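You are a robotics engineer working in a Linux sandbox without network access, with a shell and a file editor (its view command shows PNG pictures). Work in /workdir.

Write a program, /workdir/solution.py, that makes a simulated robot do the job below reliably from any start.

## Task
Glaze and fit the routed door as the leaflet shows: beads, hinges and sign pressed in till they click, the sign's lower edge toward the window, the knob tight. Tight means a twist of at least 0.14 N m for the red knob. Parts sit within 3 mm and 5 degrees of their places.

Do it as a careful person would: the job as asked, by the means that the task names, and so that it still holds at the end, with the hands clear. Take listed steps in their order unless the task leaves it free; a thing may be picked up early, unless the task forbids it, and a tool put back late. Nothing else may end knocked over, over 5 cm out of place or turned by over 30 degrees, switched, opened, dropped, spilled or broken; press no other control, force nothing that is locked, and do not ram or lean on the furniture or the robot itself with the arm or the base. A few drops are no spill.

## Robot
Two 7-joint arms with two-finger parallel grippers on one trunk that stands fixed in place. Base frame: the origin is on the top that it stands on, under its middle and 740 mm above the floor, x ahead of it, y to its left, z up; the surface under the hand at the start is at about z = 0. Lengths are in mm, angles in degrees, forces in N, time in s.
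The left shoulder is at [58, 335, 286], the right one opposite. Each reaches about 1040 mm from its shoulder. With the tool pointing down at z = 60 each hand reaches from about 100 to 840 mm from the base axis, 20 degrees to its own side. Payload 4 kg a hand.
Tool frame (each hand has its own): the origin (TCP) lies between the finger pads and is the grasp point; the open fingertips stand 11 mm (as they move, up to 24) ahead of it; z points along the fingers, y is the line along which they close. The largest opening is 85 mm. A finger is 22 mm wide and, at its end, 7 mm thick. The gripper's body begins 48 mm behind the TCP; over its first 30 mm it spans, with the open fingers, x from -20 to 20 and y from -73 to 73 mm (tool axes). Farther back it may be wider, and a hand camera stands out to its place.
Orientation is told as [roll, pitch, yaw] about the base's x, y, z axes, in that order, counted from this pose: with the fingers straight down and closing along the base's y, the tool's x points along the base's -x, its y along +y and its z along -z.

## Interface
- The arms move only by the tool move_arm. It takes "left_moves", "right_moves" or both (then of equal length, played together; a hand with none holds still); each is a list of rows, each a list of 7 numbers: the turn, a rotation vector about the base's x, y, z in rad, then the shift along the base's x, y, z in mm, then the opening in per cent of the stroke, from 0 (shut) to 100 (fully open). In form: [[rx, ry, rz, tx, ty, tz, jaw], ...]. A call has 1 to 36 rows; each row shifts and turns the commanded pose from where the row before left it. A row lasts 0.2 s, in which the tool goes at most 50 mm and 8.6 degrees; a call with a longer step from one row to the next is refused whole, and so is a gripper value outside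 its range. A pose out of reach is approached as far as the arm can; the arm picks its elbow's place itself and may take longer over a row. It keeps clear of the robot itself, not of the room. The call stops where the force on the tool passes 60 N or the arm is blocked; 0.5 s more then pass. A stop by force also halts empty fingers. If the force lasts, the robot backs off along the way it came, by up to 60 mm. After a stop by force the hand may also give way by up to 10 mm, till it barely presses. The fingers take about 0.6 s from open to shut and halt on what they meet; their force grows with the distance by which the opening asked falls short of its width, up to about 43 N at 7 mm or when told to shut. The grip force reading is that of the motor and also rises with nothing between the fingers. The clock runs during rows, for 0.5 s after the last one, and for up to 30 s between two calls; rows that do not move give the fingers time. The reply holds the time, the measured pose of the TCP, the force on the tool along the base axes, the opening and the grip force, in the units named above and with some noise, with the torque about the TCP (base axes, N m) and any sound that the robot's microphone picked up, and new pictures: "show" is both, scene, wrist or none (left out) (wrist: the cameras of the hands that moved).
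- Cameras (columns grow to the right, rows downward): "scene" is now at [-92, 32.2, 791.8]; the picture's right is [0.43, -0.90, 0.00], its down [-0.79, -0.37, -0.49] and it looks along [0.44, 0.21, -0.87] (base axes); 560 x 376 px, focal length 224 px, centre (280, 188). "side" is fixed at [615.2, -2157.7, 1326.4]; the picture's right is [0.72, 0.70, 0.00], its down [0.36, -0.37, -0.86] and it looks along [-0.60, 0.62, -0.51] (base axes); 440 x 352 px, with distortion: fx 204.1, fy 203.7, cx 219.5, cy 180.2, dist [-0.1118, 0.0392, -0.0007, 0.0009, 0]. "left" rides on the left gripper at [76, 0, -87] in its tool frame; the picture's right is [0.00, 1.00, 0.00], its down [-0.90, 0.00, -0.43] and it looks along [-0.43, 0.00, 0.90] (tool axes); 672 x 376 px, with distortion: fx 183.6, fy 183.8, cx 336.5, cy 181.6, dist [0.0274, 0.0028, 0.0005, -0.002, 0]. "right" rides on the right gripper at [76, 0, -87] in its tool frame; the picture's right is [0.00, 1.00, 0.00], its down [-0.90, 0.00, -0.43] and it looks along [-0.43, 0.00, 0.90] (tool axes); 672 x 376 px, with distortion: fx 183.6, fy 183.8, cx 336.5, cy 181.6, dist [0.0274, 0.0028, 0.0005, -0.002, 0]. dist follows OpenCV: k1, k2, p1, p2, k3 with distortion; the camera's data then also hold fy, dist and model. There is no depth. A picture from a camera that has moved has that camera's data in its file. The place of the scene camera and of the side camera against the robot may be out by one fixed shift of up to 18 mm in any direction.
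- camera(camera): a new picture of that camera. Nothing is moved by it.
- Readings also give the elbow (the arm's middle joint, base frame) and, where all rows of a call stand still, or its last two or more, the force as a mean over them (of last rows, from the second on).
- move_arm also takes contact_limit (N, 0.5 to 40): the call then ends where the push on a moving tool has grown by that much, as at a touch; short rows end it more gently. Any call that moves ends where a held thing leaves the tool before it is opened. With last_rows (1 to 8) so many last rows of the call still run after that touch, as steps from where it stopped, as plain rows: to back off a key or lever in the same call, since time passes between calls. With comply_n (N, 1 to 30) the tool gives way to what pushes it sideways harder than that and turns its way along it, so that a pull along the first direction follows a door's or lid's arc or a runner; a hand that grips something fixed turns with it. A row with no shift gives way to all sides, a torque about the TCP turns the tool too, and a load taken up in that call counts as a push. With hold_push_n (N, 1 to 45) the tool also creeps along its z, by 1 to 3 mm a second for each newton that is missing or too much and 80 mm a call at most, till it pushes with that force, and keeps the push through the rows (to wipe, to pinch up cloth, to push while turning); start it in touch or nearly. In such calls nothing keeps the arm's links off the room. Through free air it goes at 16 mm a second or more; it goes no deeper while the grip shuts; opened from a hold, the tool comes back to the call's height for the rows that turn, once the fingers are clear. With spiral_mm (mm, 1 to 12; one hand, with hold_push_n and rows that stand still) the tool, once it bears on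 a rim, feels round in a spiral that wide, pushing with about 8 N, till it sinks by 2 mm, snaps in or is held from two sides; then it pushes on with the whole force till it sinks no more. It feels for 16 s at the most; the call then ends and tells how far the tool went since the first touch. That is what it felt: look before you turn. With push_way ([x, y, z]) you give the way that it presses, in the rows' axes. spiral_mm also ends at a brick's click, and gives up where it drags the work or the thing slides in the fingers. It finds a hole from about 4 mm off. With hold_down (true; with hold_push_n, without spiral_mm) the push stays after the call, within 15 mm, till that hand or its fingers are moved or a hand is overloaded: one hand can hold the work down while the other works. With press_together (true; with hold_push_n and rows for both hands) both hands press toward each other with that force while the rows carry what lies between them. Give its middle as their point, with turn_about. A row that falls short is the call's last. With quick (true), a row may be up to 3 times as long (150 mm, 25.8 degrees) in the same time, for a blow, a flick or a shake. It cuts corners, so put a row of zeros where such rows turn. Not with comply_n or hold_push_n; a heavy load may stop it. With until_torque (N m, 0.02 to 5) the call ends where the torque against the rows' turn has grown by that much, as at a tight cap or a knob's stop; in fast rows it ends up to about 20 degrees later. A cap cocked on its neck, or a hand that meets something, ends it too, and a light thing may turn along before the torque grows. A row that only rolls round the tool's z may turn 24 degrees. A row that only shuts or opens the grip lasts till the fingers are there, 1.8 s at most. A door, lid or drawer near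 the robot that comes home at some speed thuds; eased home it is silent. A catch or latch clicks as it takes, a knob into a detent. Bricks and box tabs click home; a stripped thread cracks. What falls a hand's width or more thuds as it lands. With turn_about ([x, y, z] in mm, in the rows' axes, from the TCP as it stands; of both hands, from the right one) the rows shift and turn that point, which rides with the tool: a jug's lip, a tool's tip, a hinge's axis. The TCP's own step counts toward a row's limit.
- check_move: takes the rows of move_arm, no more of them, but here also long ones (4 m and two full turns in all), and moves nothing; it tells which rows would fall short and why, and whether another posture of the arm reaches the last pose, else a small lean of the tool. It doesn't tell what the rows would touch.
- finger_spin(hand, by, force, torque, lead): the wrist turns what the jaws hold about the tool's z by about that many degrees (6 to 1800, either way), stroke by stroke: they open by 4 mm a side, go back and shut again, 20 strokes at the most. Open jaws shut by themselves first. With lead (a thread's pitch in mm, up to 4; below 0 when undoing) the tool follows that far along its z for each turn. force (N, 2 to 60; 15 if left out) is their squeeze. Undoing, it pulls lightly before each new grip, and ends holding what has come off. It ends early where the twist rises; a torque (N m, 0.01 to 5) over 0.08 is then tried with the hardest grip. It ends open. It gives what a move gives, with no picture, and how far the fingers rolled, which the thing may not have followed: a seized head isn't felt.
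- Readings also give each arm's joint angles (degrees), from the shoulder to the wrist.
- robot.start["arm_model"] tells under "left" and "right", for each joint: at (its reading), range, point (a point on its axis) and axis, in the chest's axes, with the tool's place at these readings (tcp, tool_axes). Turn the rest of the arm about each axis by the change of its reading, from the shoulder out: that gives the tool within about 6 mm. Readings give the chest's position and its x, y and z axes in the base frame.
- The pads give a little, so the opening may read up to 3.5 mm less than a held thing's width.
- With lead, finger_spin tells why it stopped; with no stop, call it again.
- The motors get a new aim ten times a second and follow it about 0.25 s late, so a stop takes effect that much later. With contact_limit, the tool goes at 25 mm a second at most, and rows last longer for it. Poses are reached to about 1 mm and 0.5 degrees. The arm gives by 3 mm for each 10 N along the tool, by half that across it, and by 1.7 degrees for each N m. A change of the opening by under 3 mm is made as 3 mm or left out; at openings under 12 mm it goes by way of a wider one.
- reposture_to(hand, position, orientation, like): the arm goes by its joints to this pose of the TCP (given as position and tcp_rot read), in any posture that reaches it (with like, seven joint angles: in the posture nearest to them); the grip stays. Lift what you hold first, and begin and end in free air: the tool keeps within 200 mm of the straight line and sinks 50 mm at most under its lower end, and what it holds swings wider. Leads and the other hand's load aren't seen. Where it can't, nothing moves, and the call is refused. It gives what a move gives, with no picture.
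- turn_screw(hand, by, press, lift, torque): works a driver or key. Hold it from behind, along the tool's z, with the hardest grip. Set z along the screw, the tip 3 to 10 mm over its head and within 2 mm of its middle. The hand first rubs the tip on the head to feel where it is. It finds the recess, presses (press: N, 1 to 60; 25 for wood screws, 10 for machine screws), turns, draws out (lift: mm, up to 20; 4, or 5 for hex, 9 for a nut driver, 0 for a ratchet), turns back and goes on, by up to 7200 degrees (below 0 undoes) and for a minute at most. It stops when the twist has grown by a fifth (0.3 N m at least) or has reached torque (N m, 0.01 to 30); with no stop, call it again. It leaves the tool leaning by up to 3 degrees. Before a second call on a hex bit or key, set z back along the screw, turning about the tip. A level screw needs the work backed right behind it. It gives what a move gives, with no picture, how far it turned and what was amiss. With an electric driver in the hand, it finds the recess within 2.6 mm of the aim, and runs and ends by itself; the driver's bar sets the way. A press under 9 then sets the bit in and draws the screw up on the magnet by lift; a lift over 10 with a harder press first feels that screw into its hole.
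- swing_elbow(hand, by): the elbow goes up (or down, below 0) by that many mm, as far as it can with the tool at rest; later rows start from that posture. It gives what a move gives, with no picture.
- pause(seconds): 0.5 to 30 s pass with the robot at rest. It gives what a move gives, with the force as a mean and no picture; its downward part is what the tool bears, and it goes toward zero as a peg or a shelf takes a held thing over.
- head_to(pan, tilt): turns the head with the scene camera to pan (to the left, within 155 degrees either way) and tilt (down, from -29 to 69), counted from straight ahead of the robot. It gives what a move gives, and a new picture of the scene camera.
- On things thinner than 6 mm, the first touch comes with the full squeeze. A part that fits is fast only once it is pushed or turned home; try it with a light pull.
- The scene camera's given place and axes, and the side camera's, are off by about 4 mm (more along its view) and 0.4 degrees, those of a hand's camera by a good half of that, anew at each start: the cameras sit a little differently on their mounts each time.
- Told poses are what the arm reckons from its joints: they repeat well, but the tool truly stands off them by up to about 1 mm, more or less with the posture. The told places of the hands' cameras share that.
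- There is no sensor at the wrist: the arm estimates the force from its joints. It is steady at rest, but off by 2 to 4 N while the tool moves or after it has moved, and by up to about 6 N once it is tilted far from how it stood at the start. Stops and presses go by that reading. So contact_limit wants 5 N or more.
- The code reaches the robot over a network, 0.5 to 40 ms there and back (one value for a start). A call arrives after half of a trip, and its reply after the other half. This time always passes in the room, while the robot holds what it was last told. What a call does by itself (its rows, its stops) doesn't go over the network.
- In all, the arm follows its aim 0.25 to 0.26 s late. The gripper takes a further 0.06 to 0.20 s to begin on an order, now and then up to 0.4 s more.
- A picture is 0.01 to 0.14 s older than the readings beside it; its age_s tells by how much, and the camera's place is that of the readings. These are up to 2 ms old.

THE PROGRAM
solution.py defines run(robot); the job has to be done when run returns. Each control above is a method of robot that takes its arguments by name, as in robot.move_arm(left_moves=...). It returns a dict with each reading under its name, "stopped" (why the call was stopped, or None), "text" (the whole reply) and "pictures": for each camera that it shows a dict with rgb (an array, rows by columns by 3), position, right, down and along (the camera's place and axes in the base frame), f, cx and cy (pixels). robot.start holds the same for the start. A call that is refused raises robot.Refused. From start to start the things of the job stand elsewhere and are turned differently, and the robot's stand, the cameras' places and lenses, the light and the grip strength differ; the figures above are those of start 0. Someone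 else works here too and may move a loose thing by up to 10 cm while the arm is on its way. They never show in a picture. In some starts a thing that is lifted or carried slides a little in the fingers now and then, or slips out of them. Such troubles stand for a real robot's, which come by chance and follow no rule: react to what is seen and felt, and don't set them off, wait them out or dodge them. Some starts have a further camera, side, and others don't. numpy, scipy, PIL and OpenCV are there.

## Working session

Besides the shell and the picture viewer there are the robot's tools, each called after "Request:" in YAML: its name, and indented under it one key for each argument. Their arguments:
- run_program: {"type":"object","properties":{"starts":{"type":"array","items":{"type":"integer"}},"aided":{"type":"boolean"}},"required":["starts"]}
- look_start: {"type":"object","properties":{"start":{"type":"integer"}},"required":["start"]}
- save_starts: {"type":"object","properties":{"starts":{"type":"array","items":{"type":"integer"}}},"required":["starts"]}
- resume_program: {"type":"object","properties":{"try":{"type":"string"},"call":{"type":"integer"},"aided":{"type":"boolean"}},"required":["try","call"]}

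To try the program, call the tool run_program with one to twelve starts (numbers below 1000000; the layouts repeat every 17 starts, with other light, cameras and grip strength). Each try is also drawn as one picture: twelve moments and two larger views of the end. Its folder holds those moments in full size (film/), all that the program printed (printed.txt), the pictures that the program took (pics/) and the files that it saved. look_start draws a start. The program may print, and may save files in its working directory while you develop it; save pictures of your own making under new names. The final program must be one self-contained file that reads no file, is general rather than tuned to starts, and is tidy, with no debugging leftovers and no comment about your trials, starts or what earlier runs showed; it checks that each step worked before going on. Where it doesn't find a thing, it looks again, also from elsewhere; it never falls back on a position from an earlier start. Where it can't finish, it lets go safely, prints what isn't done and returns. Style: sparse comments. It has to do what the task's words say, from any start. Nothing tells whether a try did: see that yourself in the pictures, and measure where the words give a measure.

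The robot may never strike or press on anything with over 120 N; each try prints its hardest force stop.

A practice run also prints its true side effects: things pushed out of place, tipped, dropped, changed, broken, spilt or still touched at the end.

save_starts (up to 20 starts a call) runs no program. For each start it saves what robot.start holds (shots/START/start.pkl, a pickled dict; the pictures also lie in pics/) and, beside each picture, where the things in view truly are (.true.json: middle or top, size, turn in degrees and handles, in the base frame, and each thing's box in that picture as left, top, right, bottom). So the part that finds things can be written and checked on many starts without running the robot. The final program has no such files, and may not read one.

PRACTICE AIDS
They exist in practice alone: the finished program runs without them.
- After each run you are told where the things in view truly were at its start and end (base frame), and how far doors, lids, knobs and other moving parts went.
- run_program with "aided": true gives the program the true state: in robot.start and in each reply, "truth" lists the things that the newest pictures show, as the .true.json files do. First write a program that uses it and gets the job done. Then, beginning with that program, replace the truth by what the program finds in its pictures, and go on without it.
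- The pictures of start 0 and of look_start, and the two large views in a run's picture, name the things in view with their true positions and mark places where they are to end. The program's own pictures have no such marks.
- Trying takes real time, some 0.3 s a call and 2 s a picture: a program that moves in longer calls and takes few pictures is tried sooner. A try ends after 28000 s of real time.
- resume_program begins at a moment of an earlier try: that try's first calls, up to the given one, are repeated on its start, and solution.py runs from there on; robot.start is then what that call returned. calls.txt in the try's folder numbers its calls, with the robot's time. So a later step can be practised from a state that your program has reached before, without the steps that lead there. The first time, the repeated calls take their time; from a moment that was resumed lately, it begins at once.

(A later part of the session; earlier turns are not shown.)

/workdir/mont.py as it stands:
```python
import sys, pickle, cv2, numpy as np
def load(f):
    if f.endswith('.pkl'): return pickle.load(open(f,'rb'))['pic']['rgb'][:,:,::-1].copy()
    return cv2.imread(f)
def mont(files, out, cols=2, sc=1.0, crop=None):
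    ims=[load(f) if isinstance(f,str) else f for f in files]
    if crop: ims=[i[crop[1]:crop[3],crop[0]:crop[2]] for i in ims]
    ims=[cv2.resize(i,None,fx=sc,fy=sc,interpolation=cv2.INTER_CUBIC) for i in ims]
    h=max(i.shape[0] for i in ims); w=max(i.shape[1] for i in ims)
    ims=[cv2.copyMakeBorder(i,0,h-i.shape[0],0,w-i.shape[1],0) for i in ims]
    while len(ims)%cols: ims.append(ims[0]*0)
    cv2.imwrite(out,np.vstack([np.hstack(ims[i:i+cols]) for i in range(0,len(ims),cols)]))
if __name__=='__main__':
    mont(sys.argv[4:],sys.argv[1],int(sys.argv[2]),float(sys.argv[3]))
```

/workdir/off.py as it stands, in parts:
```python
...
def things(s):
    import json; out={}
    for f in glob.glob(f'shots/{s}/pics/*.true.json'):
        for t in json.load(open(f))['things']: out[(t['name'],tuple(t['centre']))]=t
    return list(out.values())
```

```bash
cd /workdir; cat src/a_geom.py src/b_models.py
```

```text
"""Glaze and fit the cabinet door: pane, long beads, short beads, sign, hinges, knob."""
import collections
import functools
import itertools

import cv2
import numpy as np
from scipy.spatial import ConvexHull
from scipy.spatial.transform import Rotation


# ---------------------------------------------------------------- poses and solids (mm, degrees)

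def shift(x=0.0, y=0.0, z=0.0):
    T = np.eye(4)
    T[:3, 3] = x, y, z
    return T


def spin(rotvec):
    T = np.eye(4)
    T[:3, :3] = cv2.Rodrigues(np.asarray(rotvec, float))[0]
    return T


def turn(axis, angle):
    return spin(np.radians(angle) * np.eye(3)['xyz'.index(axis)])


def inv(T):
    return np.linalg.inv(T)


def apply(T, points):
    return np.asarray(points, float) @ T[:3, :3].T + T[:3, 3]


def placed(T, position):
    T = T.copy()
    T[:3, 3] = position
    return T


def rotvec(T):
    return Rotation.from_matrix(T[:3, :3]).as_rotvec()


def apart(A, B):
    """Distance and angle between two poses."""
    return np.linalg.norm(A[:3, 3] - B[:3, 3]), np.degrees(np.linalg.norm(rotvec(inv(A) @ B)))


def heading(v):
    return np.degrees(np.arctan2(v[1], v[0]))


def unit(v):
    return v / np.maximum(np.linalg.norm(v, axis=-1, keepdims=True), 1e-9)


def leaning(up):
    """The smallest turn that takes z to this direction."""
    up = unit(np.asarray(up, float))
    axis = np.cross((0, 0, 1), up) if up[2] > -0.9999 else np.array([1.0, 0, 0])
    return spin(unit(axis) * np.arccos(np.clip(up[2], -1, 1)))


def box(xs, ys, zs):
    return np.array(list(itertools.product(xs, ys, zs)), float)


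def lathe(*rings, sides=12):
    a = np.arange(sides) * 2 * np.pi / sides
    return np.vstack([np.c_[r * np.cos(a), r * np.sin(a), np.full(sides, z)] for r, z in rings])


class Shape:
    """A union of convex solids, with sample points along its edges."""

    def __init__(self, solids, step=3.0):
        self.solids, self.planes, samples = solids, [], []
        for corners in solids:
            hull = ConvexHull(corners)
            self.planes.append(np.unique(hull.equations.round(5), axis=0))
            for i, (tri, others) in enumerate(zip(hull.simplices, hull.neighbors)):
                for k, j in enumerate(others):
                    n1, n2 = hull.equations[i, :3], hull.equations[j, :3]
                    if j > i and n1 @ n2 < 0.9999:
                        a, b = corners[np.delete(tri, k)]
                        n = max(1, round(np.linalg.norm(b - a) / step))
                        samples += [(a + (b - a) * (m + 0.5) / n, unit(b - a), n1, n2) for m in range(n)]
        self.points, self.dirs, self.normals1, self.normals2 = np.array(samples).transpose(1, 0, 2)
        self.corners = np.vstack(solids)
        self.cloud = np.vstack([self.corners, self.points])

    def distance(self, points):
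        return np.min([(points @ p[:, :3].T + p[:, 3]).max(-1) for p in self.planes], axis=0)

    def hit(self, eye, points):
        """Where each ray from the eye first meets the shape, as a fraction of the way to its point."""
        first = np.full(len(points), np.inf)
        for p in self.planes:
            slope = (points - eye) @ p[:, :3].T
            t = -(p[:, :3] @ eye + p[:, 3]) / np.where(np.abs(slope) < 1e-9, 1e-9, slope)
            enter, leave = np.where(slope < 0, t, 0).max(1), np.where(slope >= 0, t, np.inf).min(1)
            first = np.where(enter < leave, np.minimum(first, enter), first)
        return first

    def outline(self, eye):
        """Edge samples on the silhouette: points, directions, outward normals, how squarely their face is seen."""
        ray = unit(eye - self.points)
        c1, c2 = (ray * self.normals1).sum(1), (ray * self.normals2).sum(1)
        k = np.flatnonzero((c1 > 0) != (c2 > 0))
        out = unit(np.cross(ray[k], self.dirs[k]))
        out *= np.sign((out * (self.normals1[k] + self.normals2[k])).sum(1))[:, None]
        free = np.isinf(self.hit(eye, self.points[k] + 0.4 * out))
        k = k[free]
        return self.points[k], self.dirs[k], out[free], np.maximum(c1, c2)[k]


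# ---------------------------------------------------------------- the robot

DOWN = np.diag([-1.0, 1.0, -1.0, 1.0])
WRIST = 310.0
STROKE = 85.0
PAD = 11.0
MAST = [box((-100, 40), (-55, 60), (0, 100)),
        np.vstack([box((-78, -22), (-28, 28), (100,)), box((-188, -132), (-28, 28), (800,))])]


def tip_reach(opening):
    return np.interp(opening, (0, 20, 38, 59, 72, 85), (24.2, 24.2, 22.8, 19.3, 15.8, 11.0))


@functools.lru_cache(None)
def gripper(opening):
    """Fingertips, fingers, links, palm, wrist and what stands out from it, in the tool frame."""
    tip, y = tip_reach(opening), opening / 2
    finger = [box((-PAD, PAD), (y, y + 7), (tip - 7, tip)),
              box((-PAD, PAD), (y, y + 13), (tip - 43, tip - 7)),
              np.vstack([box((-14, 14), (y, y + 33), (tip - 44,)), box((-19, 19), (5, 65 + y / 5), (-78, -98))])]
    return Shape([s * (1, side, 1) for s in finger for side in (1, -1)] + [
        box((-20, 20), (-42, 42), (-100, -52)),
        lathe((42, -100), (48, -WRIST - 45), sides=6),
        box((40, 100), (-15, 15), (-125, -82)),
        box((-56, -30), (-16, 16), (-125, -80)),
        box((40, 86), (-46, 46), (-182, -155))], step=25)


@functools.lru_cache(None)
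def fingers(opening):
    return Shape(gripper(opening).solids[:7], step=8)


# ---------------------------------------------------------------- the door
# Its frame: origin on the bench under its middle, x toward the hinges, y toward the sign.

FACE = 24.0
GLASS_TOP = 16.0
REBATE = (58.0, 95.0)
POCKET = (50.8, 13.8)
POCKET_Y = 123.0
HOLES = [(79.0, y, FACE) for y in (-99.0, -71.0, 71.0, 99.0)]
STUD_X = -79.0
WORK_AREA = ((-420, 400), (-560, 640))

DOOR = Shape([box((-100, 100), (-150, 150), (0, GLASS_TOP)), box((STUD_X - 3, STUD_X + 3), (-3, 3), (FACE, 36))]
             + [box((s * 58, s * 100), (-150, 150), (0, FACE)) for s in (1, -1)]
             + [box((-100, 100), (s * 95, s * 150), (0, FACE)) for s in (1, -1)]
             + [box((s * 75, s * 114), (t * 125, t * 164), (0, 20)) for s in (1, -1) for t in (1, -1)], step=100)
LEAFLET = Shape([np.vstack([box((0, 193), (-210, 210), (0,)), box((134,), (-210, 210), (265,))])], step=15)


# ---------------------------------------------------------------- the parts

Grip = collections.namedtuple('Grip', 'tool width cost fits offset')


def pinches(seat, width, pitches, offsets=(0,), fits=False):
    """Grips across the y of a frame, with the fingertips no deeper than its origin."""
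    return [Grip(seat @ shift(offset, 0, PAD * abs(np.sin(np.radians(pitch)))) @ turn('y', pitch) @ turn('z', flip)
                 @ shift(z=tip_reach(width)) @ DOWN, width, (pitch / 10) ** 2 + fits * abs(offset) / 8, fits, offset)
            for pitch in pitches for offset in offsets for flip in (0, 180)]


def clasps(middle, width, pitches, depth, fits=False):
    """Grips across y from all round a point, with the fingertips past it."""
    return [Grip(shift(*middle) @ turn('y', pitch) @ turn('z', flip) @ shift(z=tip_reach(width) - depth) @ DOWN,
                 width, 8 - depth + fits * (pitch / 8) ** 2, fits, 0) for pitch in pitches for flip in (0, 180)]


def bar(length, width):
    """A chart pattern for a strip with nothing of its colour round it."""
    x, y = length / 2, width / 2
    return [(-x, x, -y, y, 1), (-x, x, y + 6, y + 14, -0.2), (-x, x, -y - 14, -y - 6, -0.2),
            (x + 8, x + 24, -y, y, -0.3), (-x - 24, -x - 8, -y, y, -0.3)]


class Kind:
    """A sort of part: its look, the ways it can lie (the right way up first), and how it can be held."""

    def __init__(self, name, colour, solids, pattern, yaws, rests, twins, grips, unseen=(), rim=FACE, snaps=True):
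        self.name, self.colour, self.pattern, self.yaws = name, colour, pattern, yaws
        self.rests, self.twins, self.grips, self.rim, self.snaps = rests, twins, grips, rim, snaps
        self.shape = Shape(solids, step=2.5)
        self.body = Shape(solids + list(unseen), step=12)
        self.middle = self.shape.cloud.mean(0)

    def foot(self, T):
        return apply(T, self.body.corners)[:, 2].min()

    def resting(self, T, level):
        return shift(z=level - self.foot(T)) @ T

    def tilt(self, T):
        """How far it lies from the right way up."""
        return min(np.degrees(np.arccos(np.clip((T @ twin)[2, :3] @ self.rests[0][2, :3], -1, 1)))
                   for twin in self.twins)


LEVEL = np.eye(4)
LEANS = (0, -6, 6, -12, 12, -18, 18)
STEEP = LEANS + (-26, 26, -35, 35)
HALF_TURN = range(0, 180, 6)


def bead(name, length, offsets):
    return Kind(name, 'brown', [box((-length / 2, length / 2), (-5.5, 5.5), (-8.5, 8.5))], bar(length, 11), HALF_TURN,
                [LEVEL, turn('x', 90)], [LEVEL] + [turn(axis, 180) for axis in 'xyz'],
                pinches(shift(z=1), 11, LEANS, (0, -16, 16) + offsets, fits=True)
                + pinches(turn('x', -90) @ shift(z=-3.5), 17, STEEP, offsets))


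PANE = Kind('pane', 'green', [box((-33, 33), (-11, 11), (3, 15)), box((-11, 11), (-33, 33), (3, 15))],
            [(-33, 33, -11, 11, 0.5), (-11, 11, -33, 33, 0.5)]
            + [(x - 8, x + 8, y - 8, y + 8, -0.25) for x in (-27, 27) for y in (-27, 27)], range(0, 90, 10),
            [LEVEL], [LEVEL, turn('z', 180)],
            [g for yaw in (0, 90) for g in pinches(shift(z=4.5) @ turn('z', yaw), 66, LEANS + (-24, 24), fits=True)],
            unseen=[box((-57, 57), (-94, 94), (0, 3))], snaps=False)
GLASS = Shape(PANE.body.solids[2:], step=4)
LONG_BEAD = bead('long bead', 189, (-36, 36, -56, 56))
SHORT_BEAD = bead('short bead', 92, (-34, 34))
SIGN = Kind('sign', 'green', [box((-49.8, 49.8), (-12.8, 12.8), (-5.8, 5.8))], bar(100, 20), HALF_TURN,
            [turn('x', roll) for roll in (0, 90, -90, 180)], [LEVEL],
            pinches(shift(z=-1.5), 26, LEANS, (0, -16, 16, -34, 34), fits=True)
            + [g for roll in (90, -90) for g in pinches(turn('x', roll) @ shift(z=3), 12, STEEP, (0, -36, 36))]
            + pinches(turn('x', 180) @ shift(z=-3.5), 26, STEEP, (-36, 36)))
HINGE = Kind('hinge', 'brass',
             [box((-10.9, 23.5), (-23.8, 23.8), (0, 3)), box((-6.8, 6.8), (-19.1, 19.1), (3, 10.4)),
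              apply(shift(23.5, 0, 5.2) @ turn('x', 90), lathe((4.2, -23.8), (4.2, 23.8), sides=8)),
              box((23.8, 26), (-23.8, 23.8), (5.2, 23.6))],
             [(-16, 16, -16, 16, 1.3), (-44, 44, -44, 44, -0.6)], (0,),
             [turn('y', pitch) for pitch in (24.8, -50, 95, 204)], [LEVEL],
             pinches(shift(z=4), 38, (0, -6, 6, -12, 12, -16, 16), fits=True)
             + [g for depth in (3, 8) for g in clasps((9, 0, 5), 48, range(0, 360, 12), depth)],
             unseen=[lathe((3.6, 0), (3.6, -8), (1.5, -10.5), sides=6) + (0, y, 0) for y in (-14, 14)])
KNOB = Kind('knob', 'red', [lathe((7, 0), (7, 17)), lathe((8, 15), (16, 19), (16, 26), (10, 30), (1, 31))],
            [(-10, 10, -10, 10, 1.2), (-32, 32, -32, 32, -0.6)], (0,),
            [LEVEL, turn('y', 65), turn('y', 170)], [turn('z', yaw) for yaw in range(0, 180, 30)],
            clasps((0, 0, 22.5), 31, (0, -10, 10, -20, 20), 8, fits=True)
            + clasps((0, 0, 22.5), 31, range(30, 331, 15), 6), rim=36.0, snaps=False)

STEPS = [(PANE, [shift(z=13)]),
         (LONG_BEAD, [shift(x, 0, 24.5) @ turn('z', 90) for x in (52, -52)]),
         (SHORT_BEAD, [shift(0, y, 24.5) for y in (89, -89)]),
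         (SIGN, [shift(0, POCKET_Y, 27)]),
         (HINGE, [shift(79, y, FACE) for y in (85, -85)]),
         (KNOB, [shift(STUD_X, 0, FACE)])]
```

```bash
cd /workdir; cat src/c_vision.py src/d_motion.py; cat dev.py off.py mk.sh sv.py
```

```text
# ---------------------------------------------------------------- seeing

def filled(mask):
    out = np.zeros(mask.shape, np.uint8)
    cv2.drawContours(out, cv2.findContours(mask.astype(np.uint8), cv2.RETR_EXTERNAL, cv2.CHAIN_APPROX_SIMPLE)[0],
                     -1, 1, -1)
    return out


def grown(mask, pixels):
    return cv2.dilate(mask.astype(np.uint8), np.ones((2 * pixels + 1,) * 2, np.uint8)) > 0


def colour_masks(rgb):
    h, s, v = cv2.split(cv2.cvtColor(cv2.GaussianBlur(rgb.astype(np.float32) / 255, (0, 0), 0.6), cv2.COLOR_RGB2HSV))
    h = np.where(h > 300, h - 360, h)
    lit = v > 0.07
    masks = dict(
        green=filled((h > 112) & (h < 165) & (s > 0.27) & lit),
        red=filled((h > -15) & (h < 9.5) & (s > 0.33) & lit),
        brown=(h >= 8) & (h < 24) & (s > 0.4) & lit,
        brass=(h < 52) & (((h > 34.5) & (s > 0.54)) | ((h > 26) & (s > 0.8))) & lit,
        pale=(h > 38) & (h < 75) & (s > 0.2) & (s < 0.55) & (v > 0.55),
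        white=filled((s < 0.2) & (v > 0.62) & (rgb[..., 0] > 0.97 * rgb[..., 2])),
        wall=(h > 30) & (h < 75) & (s > 0.25) & (v < 0.62),
        thing=(s > 0.3) & (v > 0.13))
    return {name: m.astype(np.uint8) for name, m in masks.items()}


def sample(image, uv, how=cv2.INTER_LINEAR):
    """Image values at an array of pixel positions; zero outside."""
    flat = np.clip(uv, -9, 9999).astype(np.float32).reshape(-1, 2)
    n = len(flat)
    flat = np.vstack([flat, np.zeros((-n % 256 + 256, 2), np.float32)]).reshape(-1, 256, 2)
    values = cv2.remap(image, flat, None, how)
    return values.reshape(-1, *image.shape[2:])[:n].reshape(*uv.shape[:-1], *image.shape[2:])


class View:
    """An undistorted picture of a hand's camera."""

    def __init__(self, hand, picture, tool, opening):
        self.hand, self.tool = hand, tool
        self.focal = np.array([picture['f'], picture.get('fy', picture['f'])])
        self.centre = np.array([picture['cx'], picture['cy']])
        K = np.vstack([np.c_[np.diag(self.focal), self.centre], (0, 0, 1)])
        size = picture['rgb'].shape[1::-1]
        mx, my = cv2.initUndistortRectifyMap(K, np.array(picture.get('dist', np.zeros(5)), float), None, K, size,
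                                             cv2.CV_32FC1)
        self.rgb = cv2.remap(picture['rgb'], mx, my, cv2.INTER_CUBIC)
        self.masks = colour_masks(self.rgb)
        self.told = shift(*picture['position'])
        axes = np.array([picture['right'], picture['down'], picture['along']]).T
        self.told[:3, :3] = Rotation.from_matrix(axes).as_matrix()
        self.seen = (mx > 2) & (mx < size[0] - 3) & (my > 2) & (my < size[1] - 3)
        self.hide(fingers(round(opening)), tool, 3)

    @property
    def pose(self):
        return self.told @ self.hand.mount

    def pixels(self, points):
        c = apply(inv(self.pose), points)
        return np.where(c[..., 2:] > 5, c[..., :2] / np.maximum(c[..., 2:], 5) * self.focal + self.centre, -99)

    def drawn(self, shape, T):
        mask = np.zeros(self.seen.shape, np.uint8)
        T = inv(self.pose) @ T
        for corners in shape.solids:
            c = apply(T, corners)
            front, back = c[c[:, 2] >= 5][:, None], c[c[:, 2] < 5][None]
            if len(front):
                cut = front + (back - front) * (front[..., 2:] - 5) / (front[..., 2:] - back[..., 2:])
                c = np.concatenate([front, cut], axis=1).reshape(-1, 3)
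                uv = (c[:, :2] / c[:, 2:] * self.focal + self.centre) * 16
                cv2.fillConvexPoly(mask, cv2.convexHull(uv.round().astype(np.int32)), 1, cv2.LINE_8, 4)
        return mask > 0

    def hide(self, shape, T, pixels):
        self.seen &= ~grown(self.drawn(shape, T), pixels)

    def sees(self, uv):
        return sample(self.seen.view(np.uint8), uv, cv2.INTER_NEAREST) > 0

    def shows(self, colour, uv):
        return sample(self.masks[colour], uv, cv2.INTER_NEAREST) > 0

    def profiles(self, points, dirs, outward, reach):
        """Lines of pixels across model edges, from inside to outside, for those that are in sight."""
        uv = self.pixels(points)
        along = unit(self.pixels(points + 0.2 * dirs) - uv)
        across = along[:, ::-1] * (1, -1)
        across *= np.sign(((self.pixels(points + 0.2 * outward) - uv) * across).sum(1))[:, None]
        steps = np.arange(-reach - 3, reach + 3.01, 0.25)
        lines = uv[:, None] + across[:, None] * steps[:, None]
        k = np.flatnonzero(self.sees(lines).all(1))
        strips = lines[k] + along[k, None] * np.array([-1, 0, 1])[:, None, None, None]
        return k, uv[k], across[k], steps, strips


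def peak(strength, allowed):
    """Per row, the sub-sample index of the highest allowed local maximum, and its height."""
    a, b, c = strength[:, :-2], strength[:, 1:-1], strength[:, 2:]
    height = np.where((b >= a) & (b > c) & allowed[..., 1:-1], b, 0)
    i, j = np.arange(len(b)), height.argmax(1)
    return j + 1 + 0.5 * (a - c)[i, j] / np.minimum((a - 2 * b + c)[i, j], -1e-6), height[i, j]


def outline_edges(view, shape, colour, T, reach):
    """Where the silhouette of a shape of this colour lies in the picture."""
    points, dirs, outward, square = shape.outline(apply(inv(T), view.pose[:3, 3]))
    R = T[:3, :3].T
    k, uv, across, steps, strips = view.profiles(apply(T, points), dirs @ R, outward @ R, reach)
    inside = np.cumsum(view.shows(colour, strips).mean(0), axis=1)
    step = (2 * inside[:, 12:-12] - inside[:, :-24] - inside[:, 24:]) / 12
    best = (step - 0.15 * np.abs(steps[12:-12]) / reach).argmax(1)
    rough = steps[12:-12][best]
    rgb = sample(view.rgb.astype(np.float32), strips, cv2.INTER_CUBIC).mean(0)
    index, height = peak(np.linalg.norm(rgb[:, 4:] - rgb[:, :-4], axis=2), np.abs(steps[2:-2] - rough[:, None]) < 1.3)
    sharp = height > 6
    offset = np.where(sharp, steps[2] + 0.25 * index, rough)
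    weight = np.where(sharp, 1, 0.3) * np.clip(square[k] / 0.25, 0.2, 1)
    good = step[np.arange(len(k)), best] > 0.5
    return points[k][good], (uv + across * offset[:, None])[good], across[good], weight[good]


def door_rim():
    rows = []
    for (hx, hy), y, side in (((100, 150), 0, 1), (REBATE, 0, -1), (POCKET, POCKET_Y, -1)):
        for s in (-1, 1):
            rows += [((s * hx, y + t, FACE), (0, 1, 0), (s * side, 0, 0)) for t in np.arange(4 - hy, hy - 3, 5)]
            rows += [((t, y + s * hy, FACE), (1, 0, 0), (0, s * side, 0)) for t in np.arange(4 - hx, hx - 3, 5)]
    return np.array(rows, float).transpose(1, 0, 2)


DOOR_RIM = door_rim()


def door_edges(view, T, reach):
    """Where the door's light face ends in the picture."""
    points, dirs, outward = DOOR_RIM
    R = T[:3, :3].T
    k, uv, across, steps, strips = view.profiles(apply(T, points), dirs @ R, outward @ R, reach)
    light = sample(view.rgb[..., :2].mean(2, dtype=np.float32), strips, cv2.INTER_CUBIC).mean(0)
    index, height = peak(light[:, :-4] - light[:, 4:], np.abs(steps[2:-2]) <= reach)
    good = (height > 10) & (light[:, :8].mean(1) > 100)
    offset = steps[2] + 0.25 * index
    return points[k][good], (uv + across * offset[:, None])[good], across[good], np.clip(height[good] / 30, 0, 1)


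def pixel_slopes(view, T, points, uv, across):
    """Edge errors in pixels, and their slopes for small motions of the model and of the camera."""
    M = inv(view.pose) @ T
    c = apply(M, points)
    flat = c[:, :2] / c[:, 2:]
    error = ((flat * view.focal + view.centre - uv) * across).sum(1)
    g = across * view.focal
    g = np.c_[g, -(g * flat).sum(1)] / c[:, 2:]
    own = g @ M[:3, :3]
    return error, np.c_[own, np.cross(points, own)], -np.c_[g, np.cross(c, g)]


def nudged(T, step):
    return T @ shift(*step[:3]) @ spin(step[3:])


def offset_of(T):
    return np.r_[T[:3, 3], rotvec(T)]


def firmness(mm, degrees, frame=np.eye(4)):
    """Weights that tie a pose to a guess, given its spread along and about the axes of a frame."""
    R = frame[:3, :3].T
    return np.diag(1 / np.r_[mm * np.ones(3), np.radians(degrees) * np.ones(3)]) @ np.kron(np.eye(2), R)


def fitted(edges, T, views, tie, reaches, calibrate=None):
    """Move a pose (and a hand's camera mount) until its edges lie on those in the views; also tells the misfit."""
    guess, errors = T, np.zeros(0)
    mount_tie = firmness(3.0, 0.3) if calibrate else firmness(1e-4, 1e-5)
    for reach in reaches:
        found = [edges(view, T, reach) for view in views]
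        for _ in range(3):
            errors, own, mount = map(np.concatenate, zip(*(pixel_slopes(v, T, *f[:3]) for v, f in zip(views, found))))
            weight = np.concatenate([f[3] for f in found]) / (1 + (errors / (0.3 * reach)) ** 2)
            weight = np.sqrt(weight) / 0.5
            A = np.vstack([np.c_[own, mount] * weight[:, None], np.c_[tie, 0 * tie], np.c_[0 * tie, mount_tie]])
            b = np.r_[errors * weight, tie @ offset_of(inv(guess) @ T),
                      mount_tie @ offset_of(calibrate.mount) if calibrate else np.zeros(6)]
            step = np.linalg.lstsq(A, -b, rcond=None)[0]
            T = nudged(T, step[:6])
            if calibrate:
                calibrate.mount = nudged(calibrate.mount, step[6:])
    return T, (np.median(np.abs(errors)) if len(errors) > 12 else np.inf)


def overlap(shape, colour, T, views, pixels=4):
    """How well the shape's silhouettes cover that colour around them, from 0 to 1."""
    both = either = 0
    for view in views:
        drawn = view.drawn(shape, T)
        shown = (view.masks[colour] > 0) & grown(drawn, pixels)
        both += np.count_nonzero(drawn & shown & view.seen)
        either += np.count_nonzero((drawn | shown) & view.seen)
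    return both / max(either, 30)


class Chart:
    """A level grid on which the views are laid together."""

    def __init__(self, frame, xs, ys, cell):
        self.frame, self.cell = frame, cell
        self.grid = np.stack(np.meshgrid(np.arange(*xs, cell), np.arange(*ys, cell), 0, indexing='ij'), -1)[:, :, 0]

    def evidence(self, views, colour, height):
        """The share of the views that show this colour at each cell, and how many see the cell."""
        points = apply(self.frame, self.grid + (0, 0, height))
        shown = count = 0
        for view in views:
            uv = view.pixels(points)
            seen = view.sees(uv) / np.linalg.norm(points - view.pose[:3, 3], axis=-1) ** 2
            shown, count = shown + seen * view.shows(colour, uv), count + seen
        return (shown / np.maximum(count, 1e-12)).astype(np.float32), count > 0

    def kernel(self, pattern, yaw):
        n = int(max(np.abs(p[:4]).max() for p in pattern) * 1.42 / self.cell) + 1
        u = np.arange(-n, n + 1) * self.cell
        c, s = np.cos(np.radians(yaw)), np.sin(np.radians(yaw))
        x, y = u[:, None] * c + u * s, u * c - u[:, None] * s
        patches = [((x >= x0) & (x <= x1) & (y >= y0) & (y <= y1), w) for x0, x1, y0, y1, w in pattern]
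        return sum(m * w / max(m.sum(), 1) for m, w in patches).astype(np.float32)

    def matches(self, views, colour, heights, pattern, yaws, least, spacing):
        """Scores and poses where a pattern of weighted rectangles fits the colour, best first."""
        options, scores = list(itertools.product(heights, yaws)), []
        for height in heights:
            evidence = self.evidence(views, colour, height)[0]
            scores += [cv2.filter2D(evidence, -1, self.kernel(pattern, yaw), borderType=cv2.BORDER_CONSTANT)
                       for yaw in yaws]
        best, which = np.max(scores, axis=0), np.argmax(scores, axis=0)
        found = []
        while best.max() > least and len(found) < 6:
            at = np.unravel_index(best.argmax(), best.shape)
            height, yaw = options[which[at]]
            found.append((best[at], self.frame @ shift(*self.grid[at][:2], height) @ turn('z', yaw)))
            best[np.linalg.norm(self.grid - self.grid[at], axis=-1) < spacing] = -1
        return found


# ---------------------------------------------------------------- moving

class Trouble(Exception):
    """A step did not go as planned."""


def tool_pose(position, yaw, approach=(0, 0, -1)):
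    return shift(*position) @ leaning(-np.asarray(approach, float)) @ turn('z', yaw) @ DOWN


def yaw_of(T):
    return heading((inv(leaning(-T[:3, 2])) @ T @ DOWN)[:2, 0])


def raised(T, height):
    return shift(z=height) @ T


def backed(T, distance):
    return T @ shift(z=-distance)


class Hand:
    def __init__(self, robot, side):
        self.robot, self.side = robot, side
        start = robot.start
        point = np.array(start['arm_model'][side]['point'][:2], float)
        self.shoulder = np.r_[point[0, :2], point[1, 2]] + start['chest position']
        self.mount = np.eye(4)
        self.jaw = 100.0
        self.load = None
        self.sounds = ''
        self.note(start)

    def note(self, reply):
        def reading(name):
            return np.array(reply[f'{self.side}_{name}'], float)
        self.pose = shift(*reading('position'))
        self.pose[:3, :3] = Rotation.from_euler('xyz', reading('tcp_rot'), degrees=True).as_matrix() @ DOWN[:3, :3]
        self.opening, self.force = float(reading('grip_width')), reading('contact_force')
        self.joints = reading('joint angles')
        self.stopped = reply.get('stopped')
        self.sounds += ' '.join(line for line in reply['text'].splitlines() if 'sound' in line)
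        return reply

    def call(self, rows, **options):
        return self.note(self.robot.move_arm(**{f'{self.side}_moves': rows}, **options))

    def rows(self, poses, mm=45.0, degrees=8.0):
        rows = []
        for A, B in zip([self.pose] + poses, poses):
            step = np.r_[rotvec(B @ inv(A)), B[:3, 3] - A[:3, 3]]
            n = int(max(np.linalg.norm(step[3:]) / mm, np.degrees(np.linalg.norm(step[:3])) / degrees)) + 1
            rows += [[*map(float, step / n), self.jaw]] * n
        return rows

    def still(self, count):
        return [[0.0] * 6 + [self.jaw]] * count

    def follow(self, poses, mm=45.0, degrees=8.0, rest=1, **options):
        """Go through the poses; False if the robot stopped on the way."""
        rows = self.rows(poses, mm, degrees) + self.still(rest)
        for i in range(0, len(rows), 36):
            self.call(rows[i:i + 36], **options)
            if self.stopped:
                return False
        return True

    def settle(self, goal, mm=0.3, degrees=0.15):
        for _ in range(3):
            off, twist = apart(self.pose, goal)
            if off < mm and twist < degrees:
                return
            if not self.follow([goal], rest=2):
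                raise Trouble(f'the {self.side} hand was stopped')

    def open_to(self, opening):
        jaw = float(np.clip(100 * opening / STROKE, 0, 100))
        if jaw != self.jaw:
            self.jaw = jaw
            self.call(self.still(4))

    def picture(self):
        reply = self.call(self.still(1), show='wrist')
        return View(self, reply['pictures'][self.side], self.pose, self.opening)

    def arm(self, T):
        """From the shoulder to the wrist."""
        return T[:3, 3] - WRIST * T[:3, 2] - self.shoulder

    def winding(self, T):
        """The wrist's turn against the arm's plane; its stops lie near 0 and 360."""
        return (heading(self.arm(T)) - yaw_of(T)) % 360

    def strain(self, T):
        """Zero for an easy pose, inf for one out of reach."""
        arm = self.arm(T)
        length, twist = np.linalg.norm(arm), abs(self.winding(T) - 180)
        if not 252 < length < 724 or twist > 168 or np.hypot(*arm[:2]) < 130:
            return np.inf
        return (max(0, 290 - length) / 25) ** 2 + (max(0, length - 670) / 35) ** 2 + (max(0, twist - 125) / 25) ** 2

    def sweep(self, A, B, winding):
        """Poses from A to B that keep clear of the shoulder and of the wrist's stops."""
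        n = int(max(np.linalg.norm(B[:3, 3] - A[:3, 3]) / 42, abs(self.winding(B) - winding) / 7,
                    apart(A, B)[1] / 7)) + 1
        near = min(280, np.linalg.norm(self.arm(A)), np.linalg.norm(self.arm(B)))
        poses = []
        for t in np.arange(1, n) / n:
            approach = unit(A[:3, 2] * (1 - t) + B[:3, 2] * t)
            arm = self.arm(A) * (1 - t) + self.arm(B) * t
            arm[:2] *= max(1, np.sqrt(max(near ** 2 - arm[2] ** 2, 130 ** 2)) / max(np.hypot(*arm[:2]), 1))
            yaw = heading(arm) - winding * (1 - t) - self.winding(B) * t
            poses.append(tool_pose(self.shoulder + arm + WRIST * approach, yaw, approach))
        return poses + [B]

    def wound(self):
        """The present winding, which may lie a little past 0 or 360."""
        by_joint = 180 + self.joints[6] * (1 if self.side == 'left' else -1)
        return by_joint + (self.winding(self.pose) - by_joint + 180) % 360 - 180

    def can_follow(self, poses):
        poses = poses[:-1][::len(poses) // 34 + 1] + poses[-1:]
        try:
            reply = self.robot.check_move(**{f'{self.side}_moves': self.rows(poses, 4000, 360)})
        except self.robot.Refused:
            return False
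        self.checked = reply['text']
        return 'every row is in reach' in reply['text']


import pickle as _pk
_count = [0]
_pic = Hand.picture
def _picture(self):
    reply = self.call(self.still(1), show='wrist')
    _count[0] += 1
    _pk.dump(dict(pic=reply['pictures'][self.side], side=self.side, tool=self.pose, opening=self.opening, truth=reply.get('truth'), mount=self.mount), open(f'v{_count[0]:03d}.pkl', 'wb'))
    v = View(self, reply['pictures'][self.side], self.pose, self.opening); v.no = _count[0]
    return v
Hand.picture = _picture
np.set_printoptions(precision=2, suppress=True, linewidth=170)
_note = Hand.note
def _note2(self, reply):
    for l in reply['text'].splitlines():
        if not l.startswith(('left_', 'right_', 'left joints', 'right joints', 'chest', 'head', 'time_s', 'stopped in row', 'stops so', 'heard')): print('   >>', reply.get('time_s'), l[:200])
    extra = [k for k in reply if not k.startswith(('left', 'right', 'chest', 'head', 'time_s', 'stopped', 'text', 'pictures', 'truth', 'arm_model', 'stops so'))]
    if extra: print('   >> keys', {k: reply[k] for k in extra})
    return _note(self, reply)
Hand.note = _note2
import glob, pickle, sys, types, time
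exec(''.join(open(f).read() for f in sorted(glob.glob('src/*.py'))))
np.set_printoptions(precision=2, suppress=True, linewidth=170)
class FH:
    def __init__(s, side): s.side=side; s.mount=np.eye(4)
def loadv(d, nos=None, mounts=True):
    H={s:FH(s) for s in ('left','right')}; out=[]
    for f in sorted(glob.glob(d+'/v[0-9]*.pkl')):
        no=int(f[-7:-4])
        if nos is not None and no not in nos: continue
        r=pickle.load(open(f,'rb')); v=View(H[r['side']],r['pic'],r['tool'],r['opening']); v.no=no; v.truth=r['truth']; v.rec=r; out.append(v)
        if mounts: H[r['side']].mount=r['mount']
    return out
def mosaic(views, frame, xs, ys, cell, z=0):
    ch=Chart(frame,xs,ys,cell); P=apply(frame,ch.grid+(0,0,z)); best=np.zeros(P.shape[:2]); im=np.zeros(P.shape,np.uint8)
    for v in views:
        uv=v.pixels(P); w=v.sees(uv)/np.linalg.norm(P-v.pose[:3,3],axis=-1); m=w>best
        im[m]=sample(v.rgb,uv)[m]; best=np.maximum(best,w)
    return im[::-1,::-1,::-1].copy()
def overlay(v, items, sc=2, crop=None):
    im=v.rgb[...,::-1].copy(); im[~v.seen]=(im[~v.seen]*.6+(40,0,0)).astype(np.uint8)
    im=cv2.resize(im,None,fx=sc,fy=sc,interpolation=cv2.INTER_CUBIC); allp=[]
    for shape,T in items:
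        pts=shape.outline(apply(inv(T),v.pose[:3,3]))[0] if isinstance(shape,Shape) else shape
        for p in (v.pixels(apply(T,pts))+.5)*sc-.5:
            cv2.circle(im,tuple(np.clip(p,-99,9999).round().astype(int)),1,(255,0,255),-1); allp.append(p)
    if crop:
        allp=np.array(allp); allp=allp[(allp>0).all(1)&(allp<im.shape[1::-1]).all(1)]
        c=np.clip(((allp.min(0)+allp.max(0))/2).astype(int)-crop*sc//2,0,np.array(im.shape[1::-1])-crop*sc); im=im[c[1]:c[1]+crop*sc,c[0]:c[0]+crop*sc]
    cv2.putText(im,str(getattr(v,'no','')),(3,14),0,.5,(255,255,255)); return im
from mont import mont
ML=shift(4.18,-1.11,3.49)@spin(np.radians((.18,-.16,-.22))); MR=shift(-.31,.07,-2.39)@spin(np.radians((-.25,.05,0)))
def oldv(files,hand,opening=0):
    out=[]
    for f in files:
        d=pickle.load(open(f,'rb')); T=shift(*d['p']); T[:3,:3]=d['R']; v=View(hand,d['pic'],T,opening); v.no=f[-6:-4]; out.append(v)
    return out
def wire(v,S,T,sc=5,crop=100):
    eye=apply(inv(T),v.pose[:3,3]); ray=unit(eye-S.points)
    vis=(((ray*S.normals1).sum(1)>0)|((ray*S.normals2).sum(1)>0))&(S.hit(eye,S.points)>.997)
    return overlay(v,[(S.points[vis],T)],sc,crop)
def startviews(s):
    st=pickle.load(open(f'shots/{s}/start.pkl','rb')); st.setdefault('text',''); rb=types.SimpleNamespace(start=st); out=[]
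    for side in ('left','right'):
        h=Hand(rb,side); v=View(h,st['pictures'][side],h.pose,h.opening); v.no=f'{s}{side[0]}'; out.append(v)
    return out
def things(s):
    import json; out={}
    for f in glob.glob(f'shots/{s}/pics/*.true.json'):
        for t in json.load(open(f))['things']: out[(t['name'],tuple(t['centre']))]=t
    return list(out.values())
#!/bin/bash
# mk.sh [extra files]: build solution.py
cat src/*.py "$@" > solution.py && python3 -m py_compile solution.py
import sys
exec(open('off.py').read())
d=glob.glob('runs/'+sys.argv[1]+'*')[0]; nos=[int(a) for a in sys.argv[4:]]
vs=loadv(d,nos or None); ims=[]
for v in vs:
    im=v.rgb[...,::-1].copy(); cv2.putText(im,f'{v.no} {v.rec["side"][0]}',(3,16),0,.6,(0,255,255),2); ims.append(im)
mont(ims,'v/a.png',int(sys.argv[2]),float(sys.argv[3]))
```

View /workdir/start0/pics/000_scene.png

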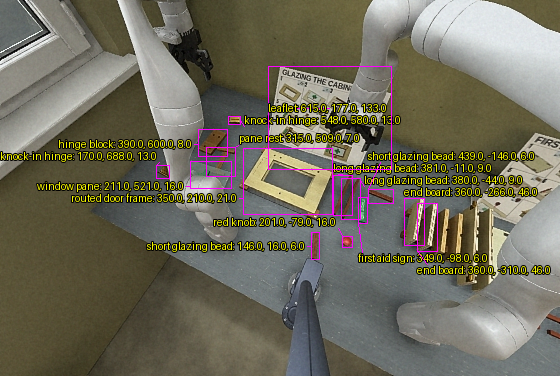

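```bash
cd /workdir; cat > t7.py <<'E'
exec(open('off.py').read())
print(things(0)[0])
for s in range(17):
    th=things(s)
    print(s, ' | '.join(f"{t['name'][:14]} {np.round(t['centre']).astype(int).tolist()}" for t in th))
E
python3 t7.py | cut -c1-900; cat t5.py; cat exp.py | head -60
```

```text
{'name': 'window pane', 'centre': [211.0, 521.0, 16.0], 'size': [188.0, 114.0, 15.0], 'yaw': -84.0, 'tilt': 9, 'foot_top_z': [0.0, 33.0], 'box': [210, -17, 341, 31]}
0 window pane [211, 521, 16] | long glazing b [381, -11, 9] | long glazing b [380, -44, 9] | short glazing  [439, -146, 6] | short glazing  [146, 16, 6] | first aid sign [349, -98, 6] | knock-in hinge [170, 688, 13] | knock-in hinge [548, 580, 13] | red knob [201, -79, 16] | hinge block [390, 600, 8] | routed door fr [350, 210, 21] | pane rest [315, 509, 7] | leaflet [615, 177, 133] | end board [360, -266, 46] | end board [360, -310, 46]
1 window pane [115, 583, 22] | long glazing b [246, 120, 9] | long glazing b [289, 61, 9] | short glazing  [470, 0, 6] | short glazing  [245, -38, 6] | knock-in hinge [298, 547, 13] | knock-in hinge [376, 580, 13] | red knob [375, -137, 16] | leaflet [529, -580, 133] | hinge side [260, -335, 47] | grooved shelf [260, -298, 42] | plain side [260, -386, 41] | grooved shelf [260, -254, 42] | end board [260, -210, 46] | board stand [260, -276, 15] | hinge block [290, 700, 8]
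2 window pane [300, 463, 22] | long glazing b [395, 0, 9] | long glazing b [390, -36, 9] | short glazing  [214, -143, 6] | short glazing  [460, -171, 6] | first aid sign [359, -150, 6] | knock-in hinge [349, 628, 20] | knock-in hinge [436, 465, 13] | pane rest [300, 463, 7] | hinge block [386, 584, 8] | routed door fr [350, 210, 21] | leaflet [630, 178, 133] | end board [360, -266, 46]
3 window pane [173, 585, 16] | long glazing b [364, 99, 9] | long glazing b [356, 1, 9] | short glazing  [279, -77, 6] | short glazing  [488, 8, 6] | first aid sign [208, 92, 6] | knock-in hinge [280, 751, 13] | knock-in hinge [565, 658, 13] | red knob [193, -42, 16] | end board [360, -166, 46] | end board [360, -210, 46] | leaflet [604, 321, 133] | grooved shelf [360, -254, 42] | routed door fr [350, 310, 21] | pane rest [294, 575, 7] | hinge block [390, 700, 8]
4 window pane [284, 412, 22] | long glazing b [303, -60, 9] | long glazing b [307, -111, 9] | short glazing  [309, -220, 6] | first aid sign [131, 246, 6] | knock-in hinge [554, 431, 13] | knock-in hinge [537, 572, 13] | leaflet [564, 61, 133] | routed door fr [300, 160, 21] | hinge block [340, 550, 8] | pane rest [284, 412, 7] | end board [310, -316, 46] | end board [310, -360, 46]
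5 window pane [250, 552, 21] | long glazing b [178, 350, 6] | long glazing b [124, 86, 6] | short glazing  [308, 14, 6] | short glazing  [419, -56, 6] | first aid sign [423, 73, 6] | knock-in hinge [214, 736, 13] | knock-in hinge [487, 592, 13] | red knob [230, -18, 16] | leaflet [613, 290, 133] | end board [360, -166, 46] | routed door fr [350, 310, 21] | pane rest [316, 576, 7] | end board [360, -210, 46] | hinge block [390, 700, 8] | grooved shelf [360, -254, 42]
6 window pane [192, 440, 18] | long glazing b [371, 20, 9] | long glazing b [360, -34, 9] | short glazing  [377, -126, 6] | short glazing  [599, -99, 6] | first aid sign [191, 0, 6] | knock-in hinge [423, 427, 13] | knock-in hinge [502, 472, 13] | red knob [281, -163, 16] | end board [360, -266, 46] | end board [360, -310, 46] | leaflet [612, 161, 133] | routed door fr [350, 210, 21] | grooved shelf [360, -354, 42] | pane rest [284, 473, 7] | grooved shelf [360, -398, 42]
7 window pane [231, 429, 17] | long glazing b [236, -53, 6] | long glazing b [463, -97, 6] | short glazing  [477, -247, 6] | short glazing  [168, -233, 6] | first aid sign [322, -188, 6] | knock-in hinge [571, 506, 13] | red knob [95, -155, 16] | pane rest [352, 426, 7] | leaflet [537, 195, 133] | hinge block [254, 564, 8] | end board [310, -316, 46] | end board [310, -360, 46] | routed door fr [300, 160, 21]
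8 window pane [273, 454, 22] | long glazing b [345, 13, 9] | long glazing b [386, -46, 9] | short glazing  [501, -187, 6] | short glazing  [375, -108, 6] | first aid sign [137, -15, 6] | knock-in hinge [471, 410, 13] | knock-in hinge [275, 595, 13] | red knob [378, -167, 16] | pane rest [295, 477, 7] | hinge block [390, 600, 8] | end board [360, -266, 46] | routed door fr [350, 210, 21] | leaflet [615, 154, 133] | end board [360, -310, 46] | grooved shelf [360, -354, 42]
9 window pane [277, 408, 22] | long glazing b [307, -44, 9] | long glazing b [330, -100, 9] | short glazing  [341, -182, 6] | short glazing  [160, -125, 6] | knock-in hinge [456, 569, 13] | red knob [423, -145, 16] | hinge block [340, 550, 8] | pane rest [301, 433, 7] | leaflet [555, 111, 133] | routed door fr [300, 160, 21] | end board [310, -316, 46] | end board [310, -360, 46]
10 window pane [343, 481, 22] | long glazing b [286, 29, 6] | long glazing b [177, 287, 6] | short glazing  [475, -188, 6] | short glazing  [421, -64, 6] | first aid sign [275, -65, 6] | knock-in hinge [339, 594, 13] | knock-in hinge [536, 638, 19] | red knob [168, -143, 16] | pane rest [343, 481, 7] | leaflet [616, 256, 133] | routed door fr [350, 210, 21] | hinge block [455, 635, 8]
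11 window pane [257, 462, 20] | long glazing b [318, -6, 9] | long glazing b [574, -58, 6] | short glazing  [419, -96, 6] | short glazing  [556, -241, 6] | first aid sign [143, 148, 6] | knock-in hinge [278, 592, 13] | knock-in hinge [447, 454, 13] | red knob [256, -183, 16] | pane rest [333, 490, 7] | hinge block [390, 600, 8] | leaflet [632, 225, 133] | end board [360, -266, 46] | routed door fr [350, 210, 21] | end board [360, -310, 46] | grooved shelf [360, -354, 42]
12 window pane [161, 697, 20] | long glazing b [215, -6, 6] | long glazing b [55, -140, 6] | short glazing  [387, -46, 9] | short glazing  [355, -91, 6] | first aid sign [389, -173, 6] | knock-in hinge [421, 501, 13] | knock-in hinge [404, 577, 13] | red knob [107, -92, 16] | leaflet [511, 213, 133] | routed door fr [250, 210, 21] | pane rest [255, 475, 7] | end board [260, -266, 46] | end board [260, -310, 46] | hinge block [207, 643, 8]
13 window pane [301, 582, 22] | long glazing b [342, 105, 9] | long glazing b [454, 37, 6] | short glazing  [528, -31, 6] | short glazing  [364, -65, 6] | first aid sign [159, 41, 6] | knock-in hinge [240, 685, 13] | knock-in hinge [567, 689, 13] | red knob [305, 15, 16] | hinge block [390, 700, 8] | pane rest [301, 582, 7] | end board [360, -166, 46] | leaflet [600, 362, 133] | routed door fr [350, 310, 21] | end board [360, -210, 46] | grooved shelf [360, -254, 42]
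14 window pane [512, 569, 21] | long glazing b [295, 131, 6] | long glazing b [340, 45, 6] | short glazing  [397, -33, 6] | short glazing  [165, -82, 6] | first aid sign [78, 114, 6] | knock-in hinge [181, 402, 13] | knock-in hinge [307, 827, 13] | red knob [238, -18, 16] | end board [360, -166, 46] | pane rest [447, 551, 7] | leaflet [603, 225, 133] | end board [360, -210, 46] | routed door fr [350, 310, 21] | grooved shelf [360, -254, 42] | hinge block [390, 700, 8]
15 window pane [712, 298, 16] | long glazing b [146, 14, 9] | long glazing b [165, 318, 6] | short glazing  [306, -206, 6] | knock-in hinge [482, 585, 13] | knock-in hinge [671, 539, 13] | red knob [243, -151, 16] | leaflet [492, 9, 133] | routed door fr [325, 184, 21] | pane rest [516, 368, 7] | hinge block [643, 405, 8]
16 window pane [210, 442, 22] | long glazing b [175, -109, 6] | long glazing b [373, -103, 6] | short glazing  [376, -214, 6] | short glazing  [285, -199, 6] | knock-in hinge [508, 573, 13] | knock-in hinge [414, 591, 13] | red knob [549, -244, 16] | leaflet [560, 155, 133] | routed door fr [300, 160, 21] | end board [310, -316, 46] | pane rest [231, 420, 7] | hinge block [268, 545, 8] | end board [310, -360, 46]
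exec(open('off.py').read()); exec(open('sfit.py').read())
pr=lambda T: f'{T[:3,3]} rv {np.degrees(rotvec(T))}'
V={v.no:v for v in loadv('runs/009_start0')}; W={v.no:v for v in loadv('runs/011_start0')}; X={v.no:v for v in loadv('runs/010_start0')}
hr=FH('r'); hr.mount=MR; hl=FH('l'); hl.mount=ML
for d in (V,W,X):
    for v in d.values(): v.hand=hr if v.rec['side']=='right' else hl
K=shift(200.6,-79,0)
views=[W[19],W[20],W[21],V[12],V[9],V[3],W[14],X[20],X[14]]+oldv(['runs/004_start0/k1.pkl'],hr)
sol=lambda g:[lathe((g[0],0),(g[1],g[2])),lathe((g[1],g[2]),(g[3],g[4]),(g[3],g[5]),(g[6],g[7]),(1,g[8]))]
g,Ts,Tv,views=shapefit(sol,[7,7,15,16,19,26,10,30,31],'red',[(K,views)],gs=2,tie=(.5,.3),mount=False,pv=(.6,.06)); print(pr(Ts[0]))
S=Shape(sol(g),1.5)
mont([overlay(v,[(S,T)],7,52) for v,T in zip(views,Tv)],'v/a.png',5)
# sign text
S=shift(349.3,-97.09,6)@turn('z',12.43)
for v in (X[25],X[26]):
    im=mosaic([v],S,(-50,50),(-13,13),.25,6); cv2.imwrite(f'v/s{v.no}.png',np.rot90(im,-1))
im=(mosaic([X[25]],S,(-49.75,50),(-12.75,13),.5,6)[...,2].astype(float)+mosaic([X[26]],S,(-49.75,50),(-12.75,13),.5,6)[...,2])/2
im=np.rot90(im,-1); sm=cv2.resize(im,(50,13),interpolation=cv2.INTER_AREA); t=(np.percentile(sm,10)+np.percentile(sm,97))/2
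for r in sm: print(''.join('#' if a>t else '.' for a in r))
CROSS = Shape([box((-33, 33), (-11, 11), (4, 15)), box((-11, 11), (-33, 33), (4, 15))], 2)
LONG = Shape([box((-94.5, 94.5), (-5.5, 5.5), (-8.5, 8.5))], 2)
SHORT = Shape([box((-46, 46), (-5.5, 5.5), (-8.5, 8.5))], 2)
SIGN = Shape([box((-49.7, 49.7), (-12.65, 12.65), (-5.7, 5.7))], 2)
KNOB = Shape([lathe((7, 0), (7, 17)), lathe((8, 15), (16, 19), (16, 26), (10, 30), (1, 31))], 3)
HINGE = Shape([box((-10.9, 23.5), (-23.8, 23.8), (0, 3)), box((-6.8, 6.8), (-19.1, 19.1), (3, 10.4)),
               apply(shift(23.5, 0, 5.2) @ turn('x', 90), lathe((4.2, -23.8), (4.2, 23.8))), box((23.8, 26), (-23.8, 23.8), (5.2, 23.6))], 2)
def say(*a): print(*a, flush=True)
def pr(T): return f'{T[:3,3]} rv {np.degrees(rotvec(T))}'
def go(h, T, z=None, exact=True):
    A = h.pose
    if z is not None:
        A = placed(A, (*A[:2, 3], max(z, A[2, 3]))); B = placed(T, (*T[:2, 3], max(z, T[2, 3])))
        path = [A] + h.sweep(A, B, h.wound()) + [T]
    else: path = [T]
    ok = h.follow(path, rest=2)
    if not ok: say('stopped', h.stopped)
    elif exact: h.settle(T)
def look(h, p, yaw, z, fwd=10):
    d = 76 - (z + 87 - p[2]) * np.tan(np.radians(fwd))
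    go(h, tool_pose((p[0] + d * np.cos(np.radians(yaw)), p[1] + d * np.sin(np.radians(yaw)), z), yaw), z=z, exact=False)
    return h.picture()
def fit(shape, colour, T, views, tie=firmness(5, 5), reaches=(8, 5, 3, 2, 1.5)):
    return fitted(lambda v, T, r: outline_edges(v, shape, colour, T, r), T, views, tie, reaches)
def calib(h, D, yaws):
    views = [look(h, D[:3, 3] + (0, 0, 24), y, z, f) for y, z, f in yaws]
    D, e = fitted(door_edges, D, views, firmness((5, 5, .05), (.01, .01, 3)), (8, 4, 2, 1.5, 1.5), calibrate=h)
    say(h.side, 'door', pr(D), e, 'mount', pr(h.mount)); return D
def touch(h, d, limit=6, mm=3):
    T = shift(*d) @ h.pose
    r = h.call(h.rows([T], mm), contact_limit=limit); say('  touch', h.stopped, h.pose[:3, 3], h.force, [l for l in r['text'].splitlines() if 'oun' in l or 'lick' in l]); return r
def truth(r, name=''):
    for t in r.get('truth') or []:
        if name in t['name']: say('   T', {k: v for k, v in t.items() if k != 'box'})
def calib2(h, D, spots):
    views = [look(h, apply(D, (x, y, 24)), yaw, z, 5) for x, y, yaw, z in spots]
    D, e = fitted(door_edges, D, views, firmness((5, 5, .05), (.01, .01, 3)), (8, 4, 2, 1.5, 1.5), calibrate=h)
    say(h.side, 'door', pr(D), e, 'mount', pr(h.mount)); return D
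def servo(h, shape, colour, H, D, rel, lift, tie=firmness(2, 2), n=2):
    for i in range(n):
        G = D @ shift(z=lift) @ rel @ inv(H); go(h, G, 90 if i == 0 else None); v = h.picture()
        D2, e = fitted(door_edges, D, [v], firmness((2, 2, .5), (.05, .05, 1)), (3, 2, 1.5))
        Q, e2 = fit(shape, colour, h.pose @ H, [v], tie, (4, 2, 1.5))
        say(' servo', v.no, 'door', pr(inv(D) @ D2), round(e, 2), 'part', pr(inv(H) @ inv(h.pose) @ Q), round(e2, 2)); D = D2; H = inv(h.pose) @ Q
    go(h, D @ shift(z=lift) @ rel @ inv(H)); return H, D
def press(h, H, D, rel, n, step=2):
    f0 = h.force.copy(); touch(h, (0, 0, -22), 5, 2); say('  at', pr(inv(D @ rel) @ h.pose @ H))
    for i in range(n):
        r = h.call([[0, 0, 0, 0, 0, -step, h.jaw]] + h.still(2)); say('  press', pr(inv(D @ rel) @ h.pose @ H), h.force - f0, h.opening)
        if r.get('heard'): break
```

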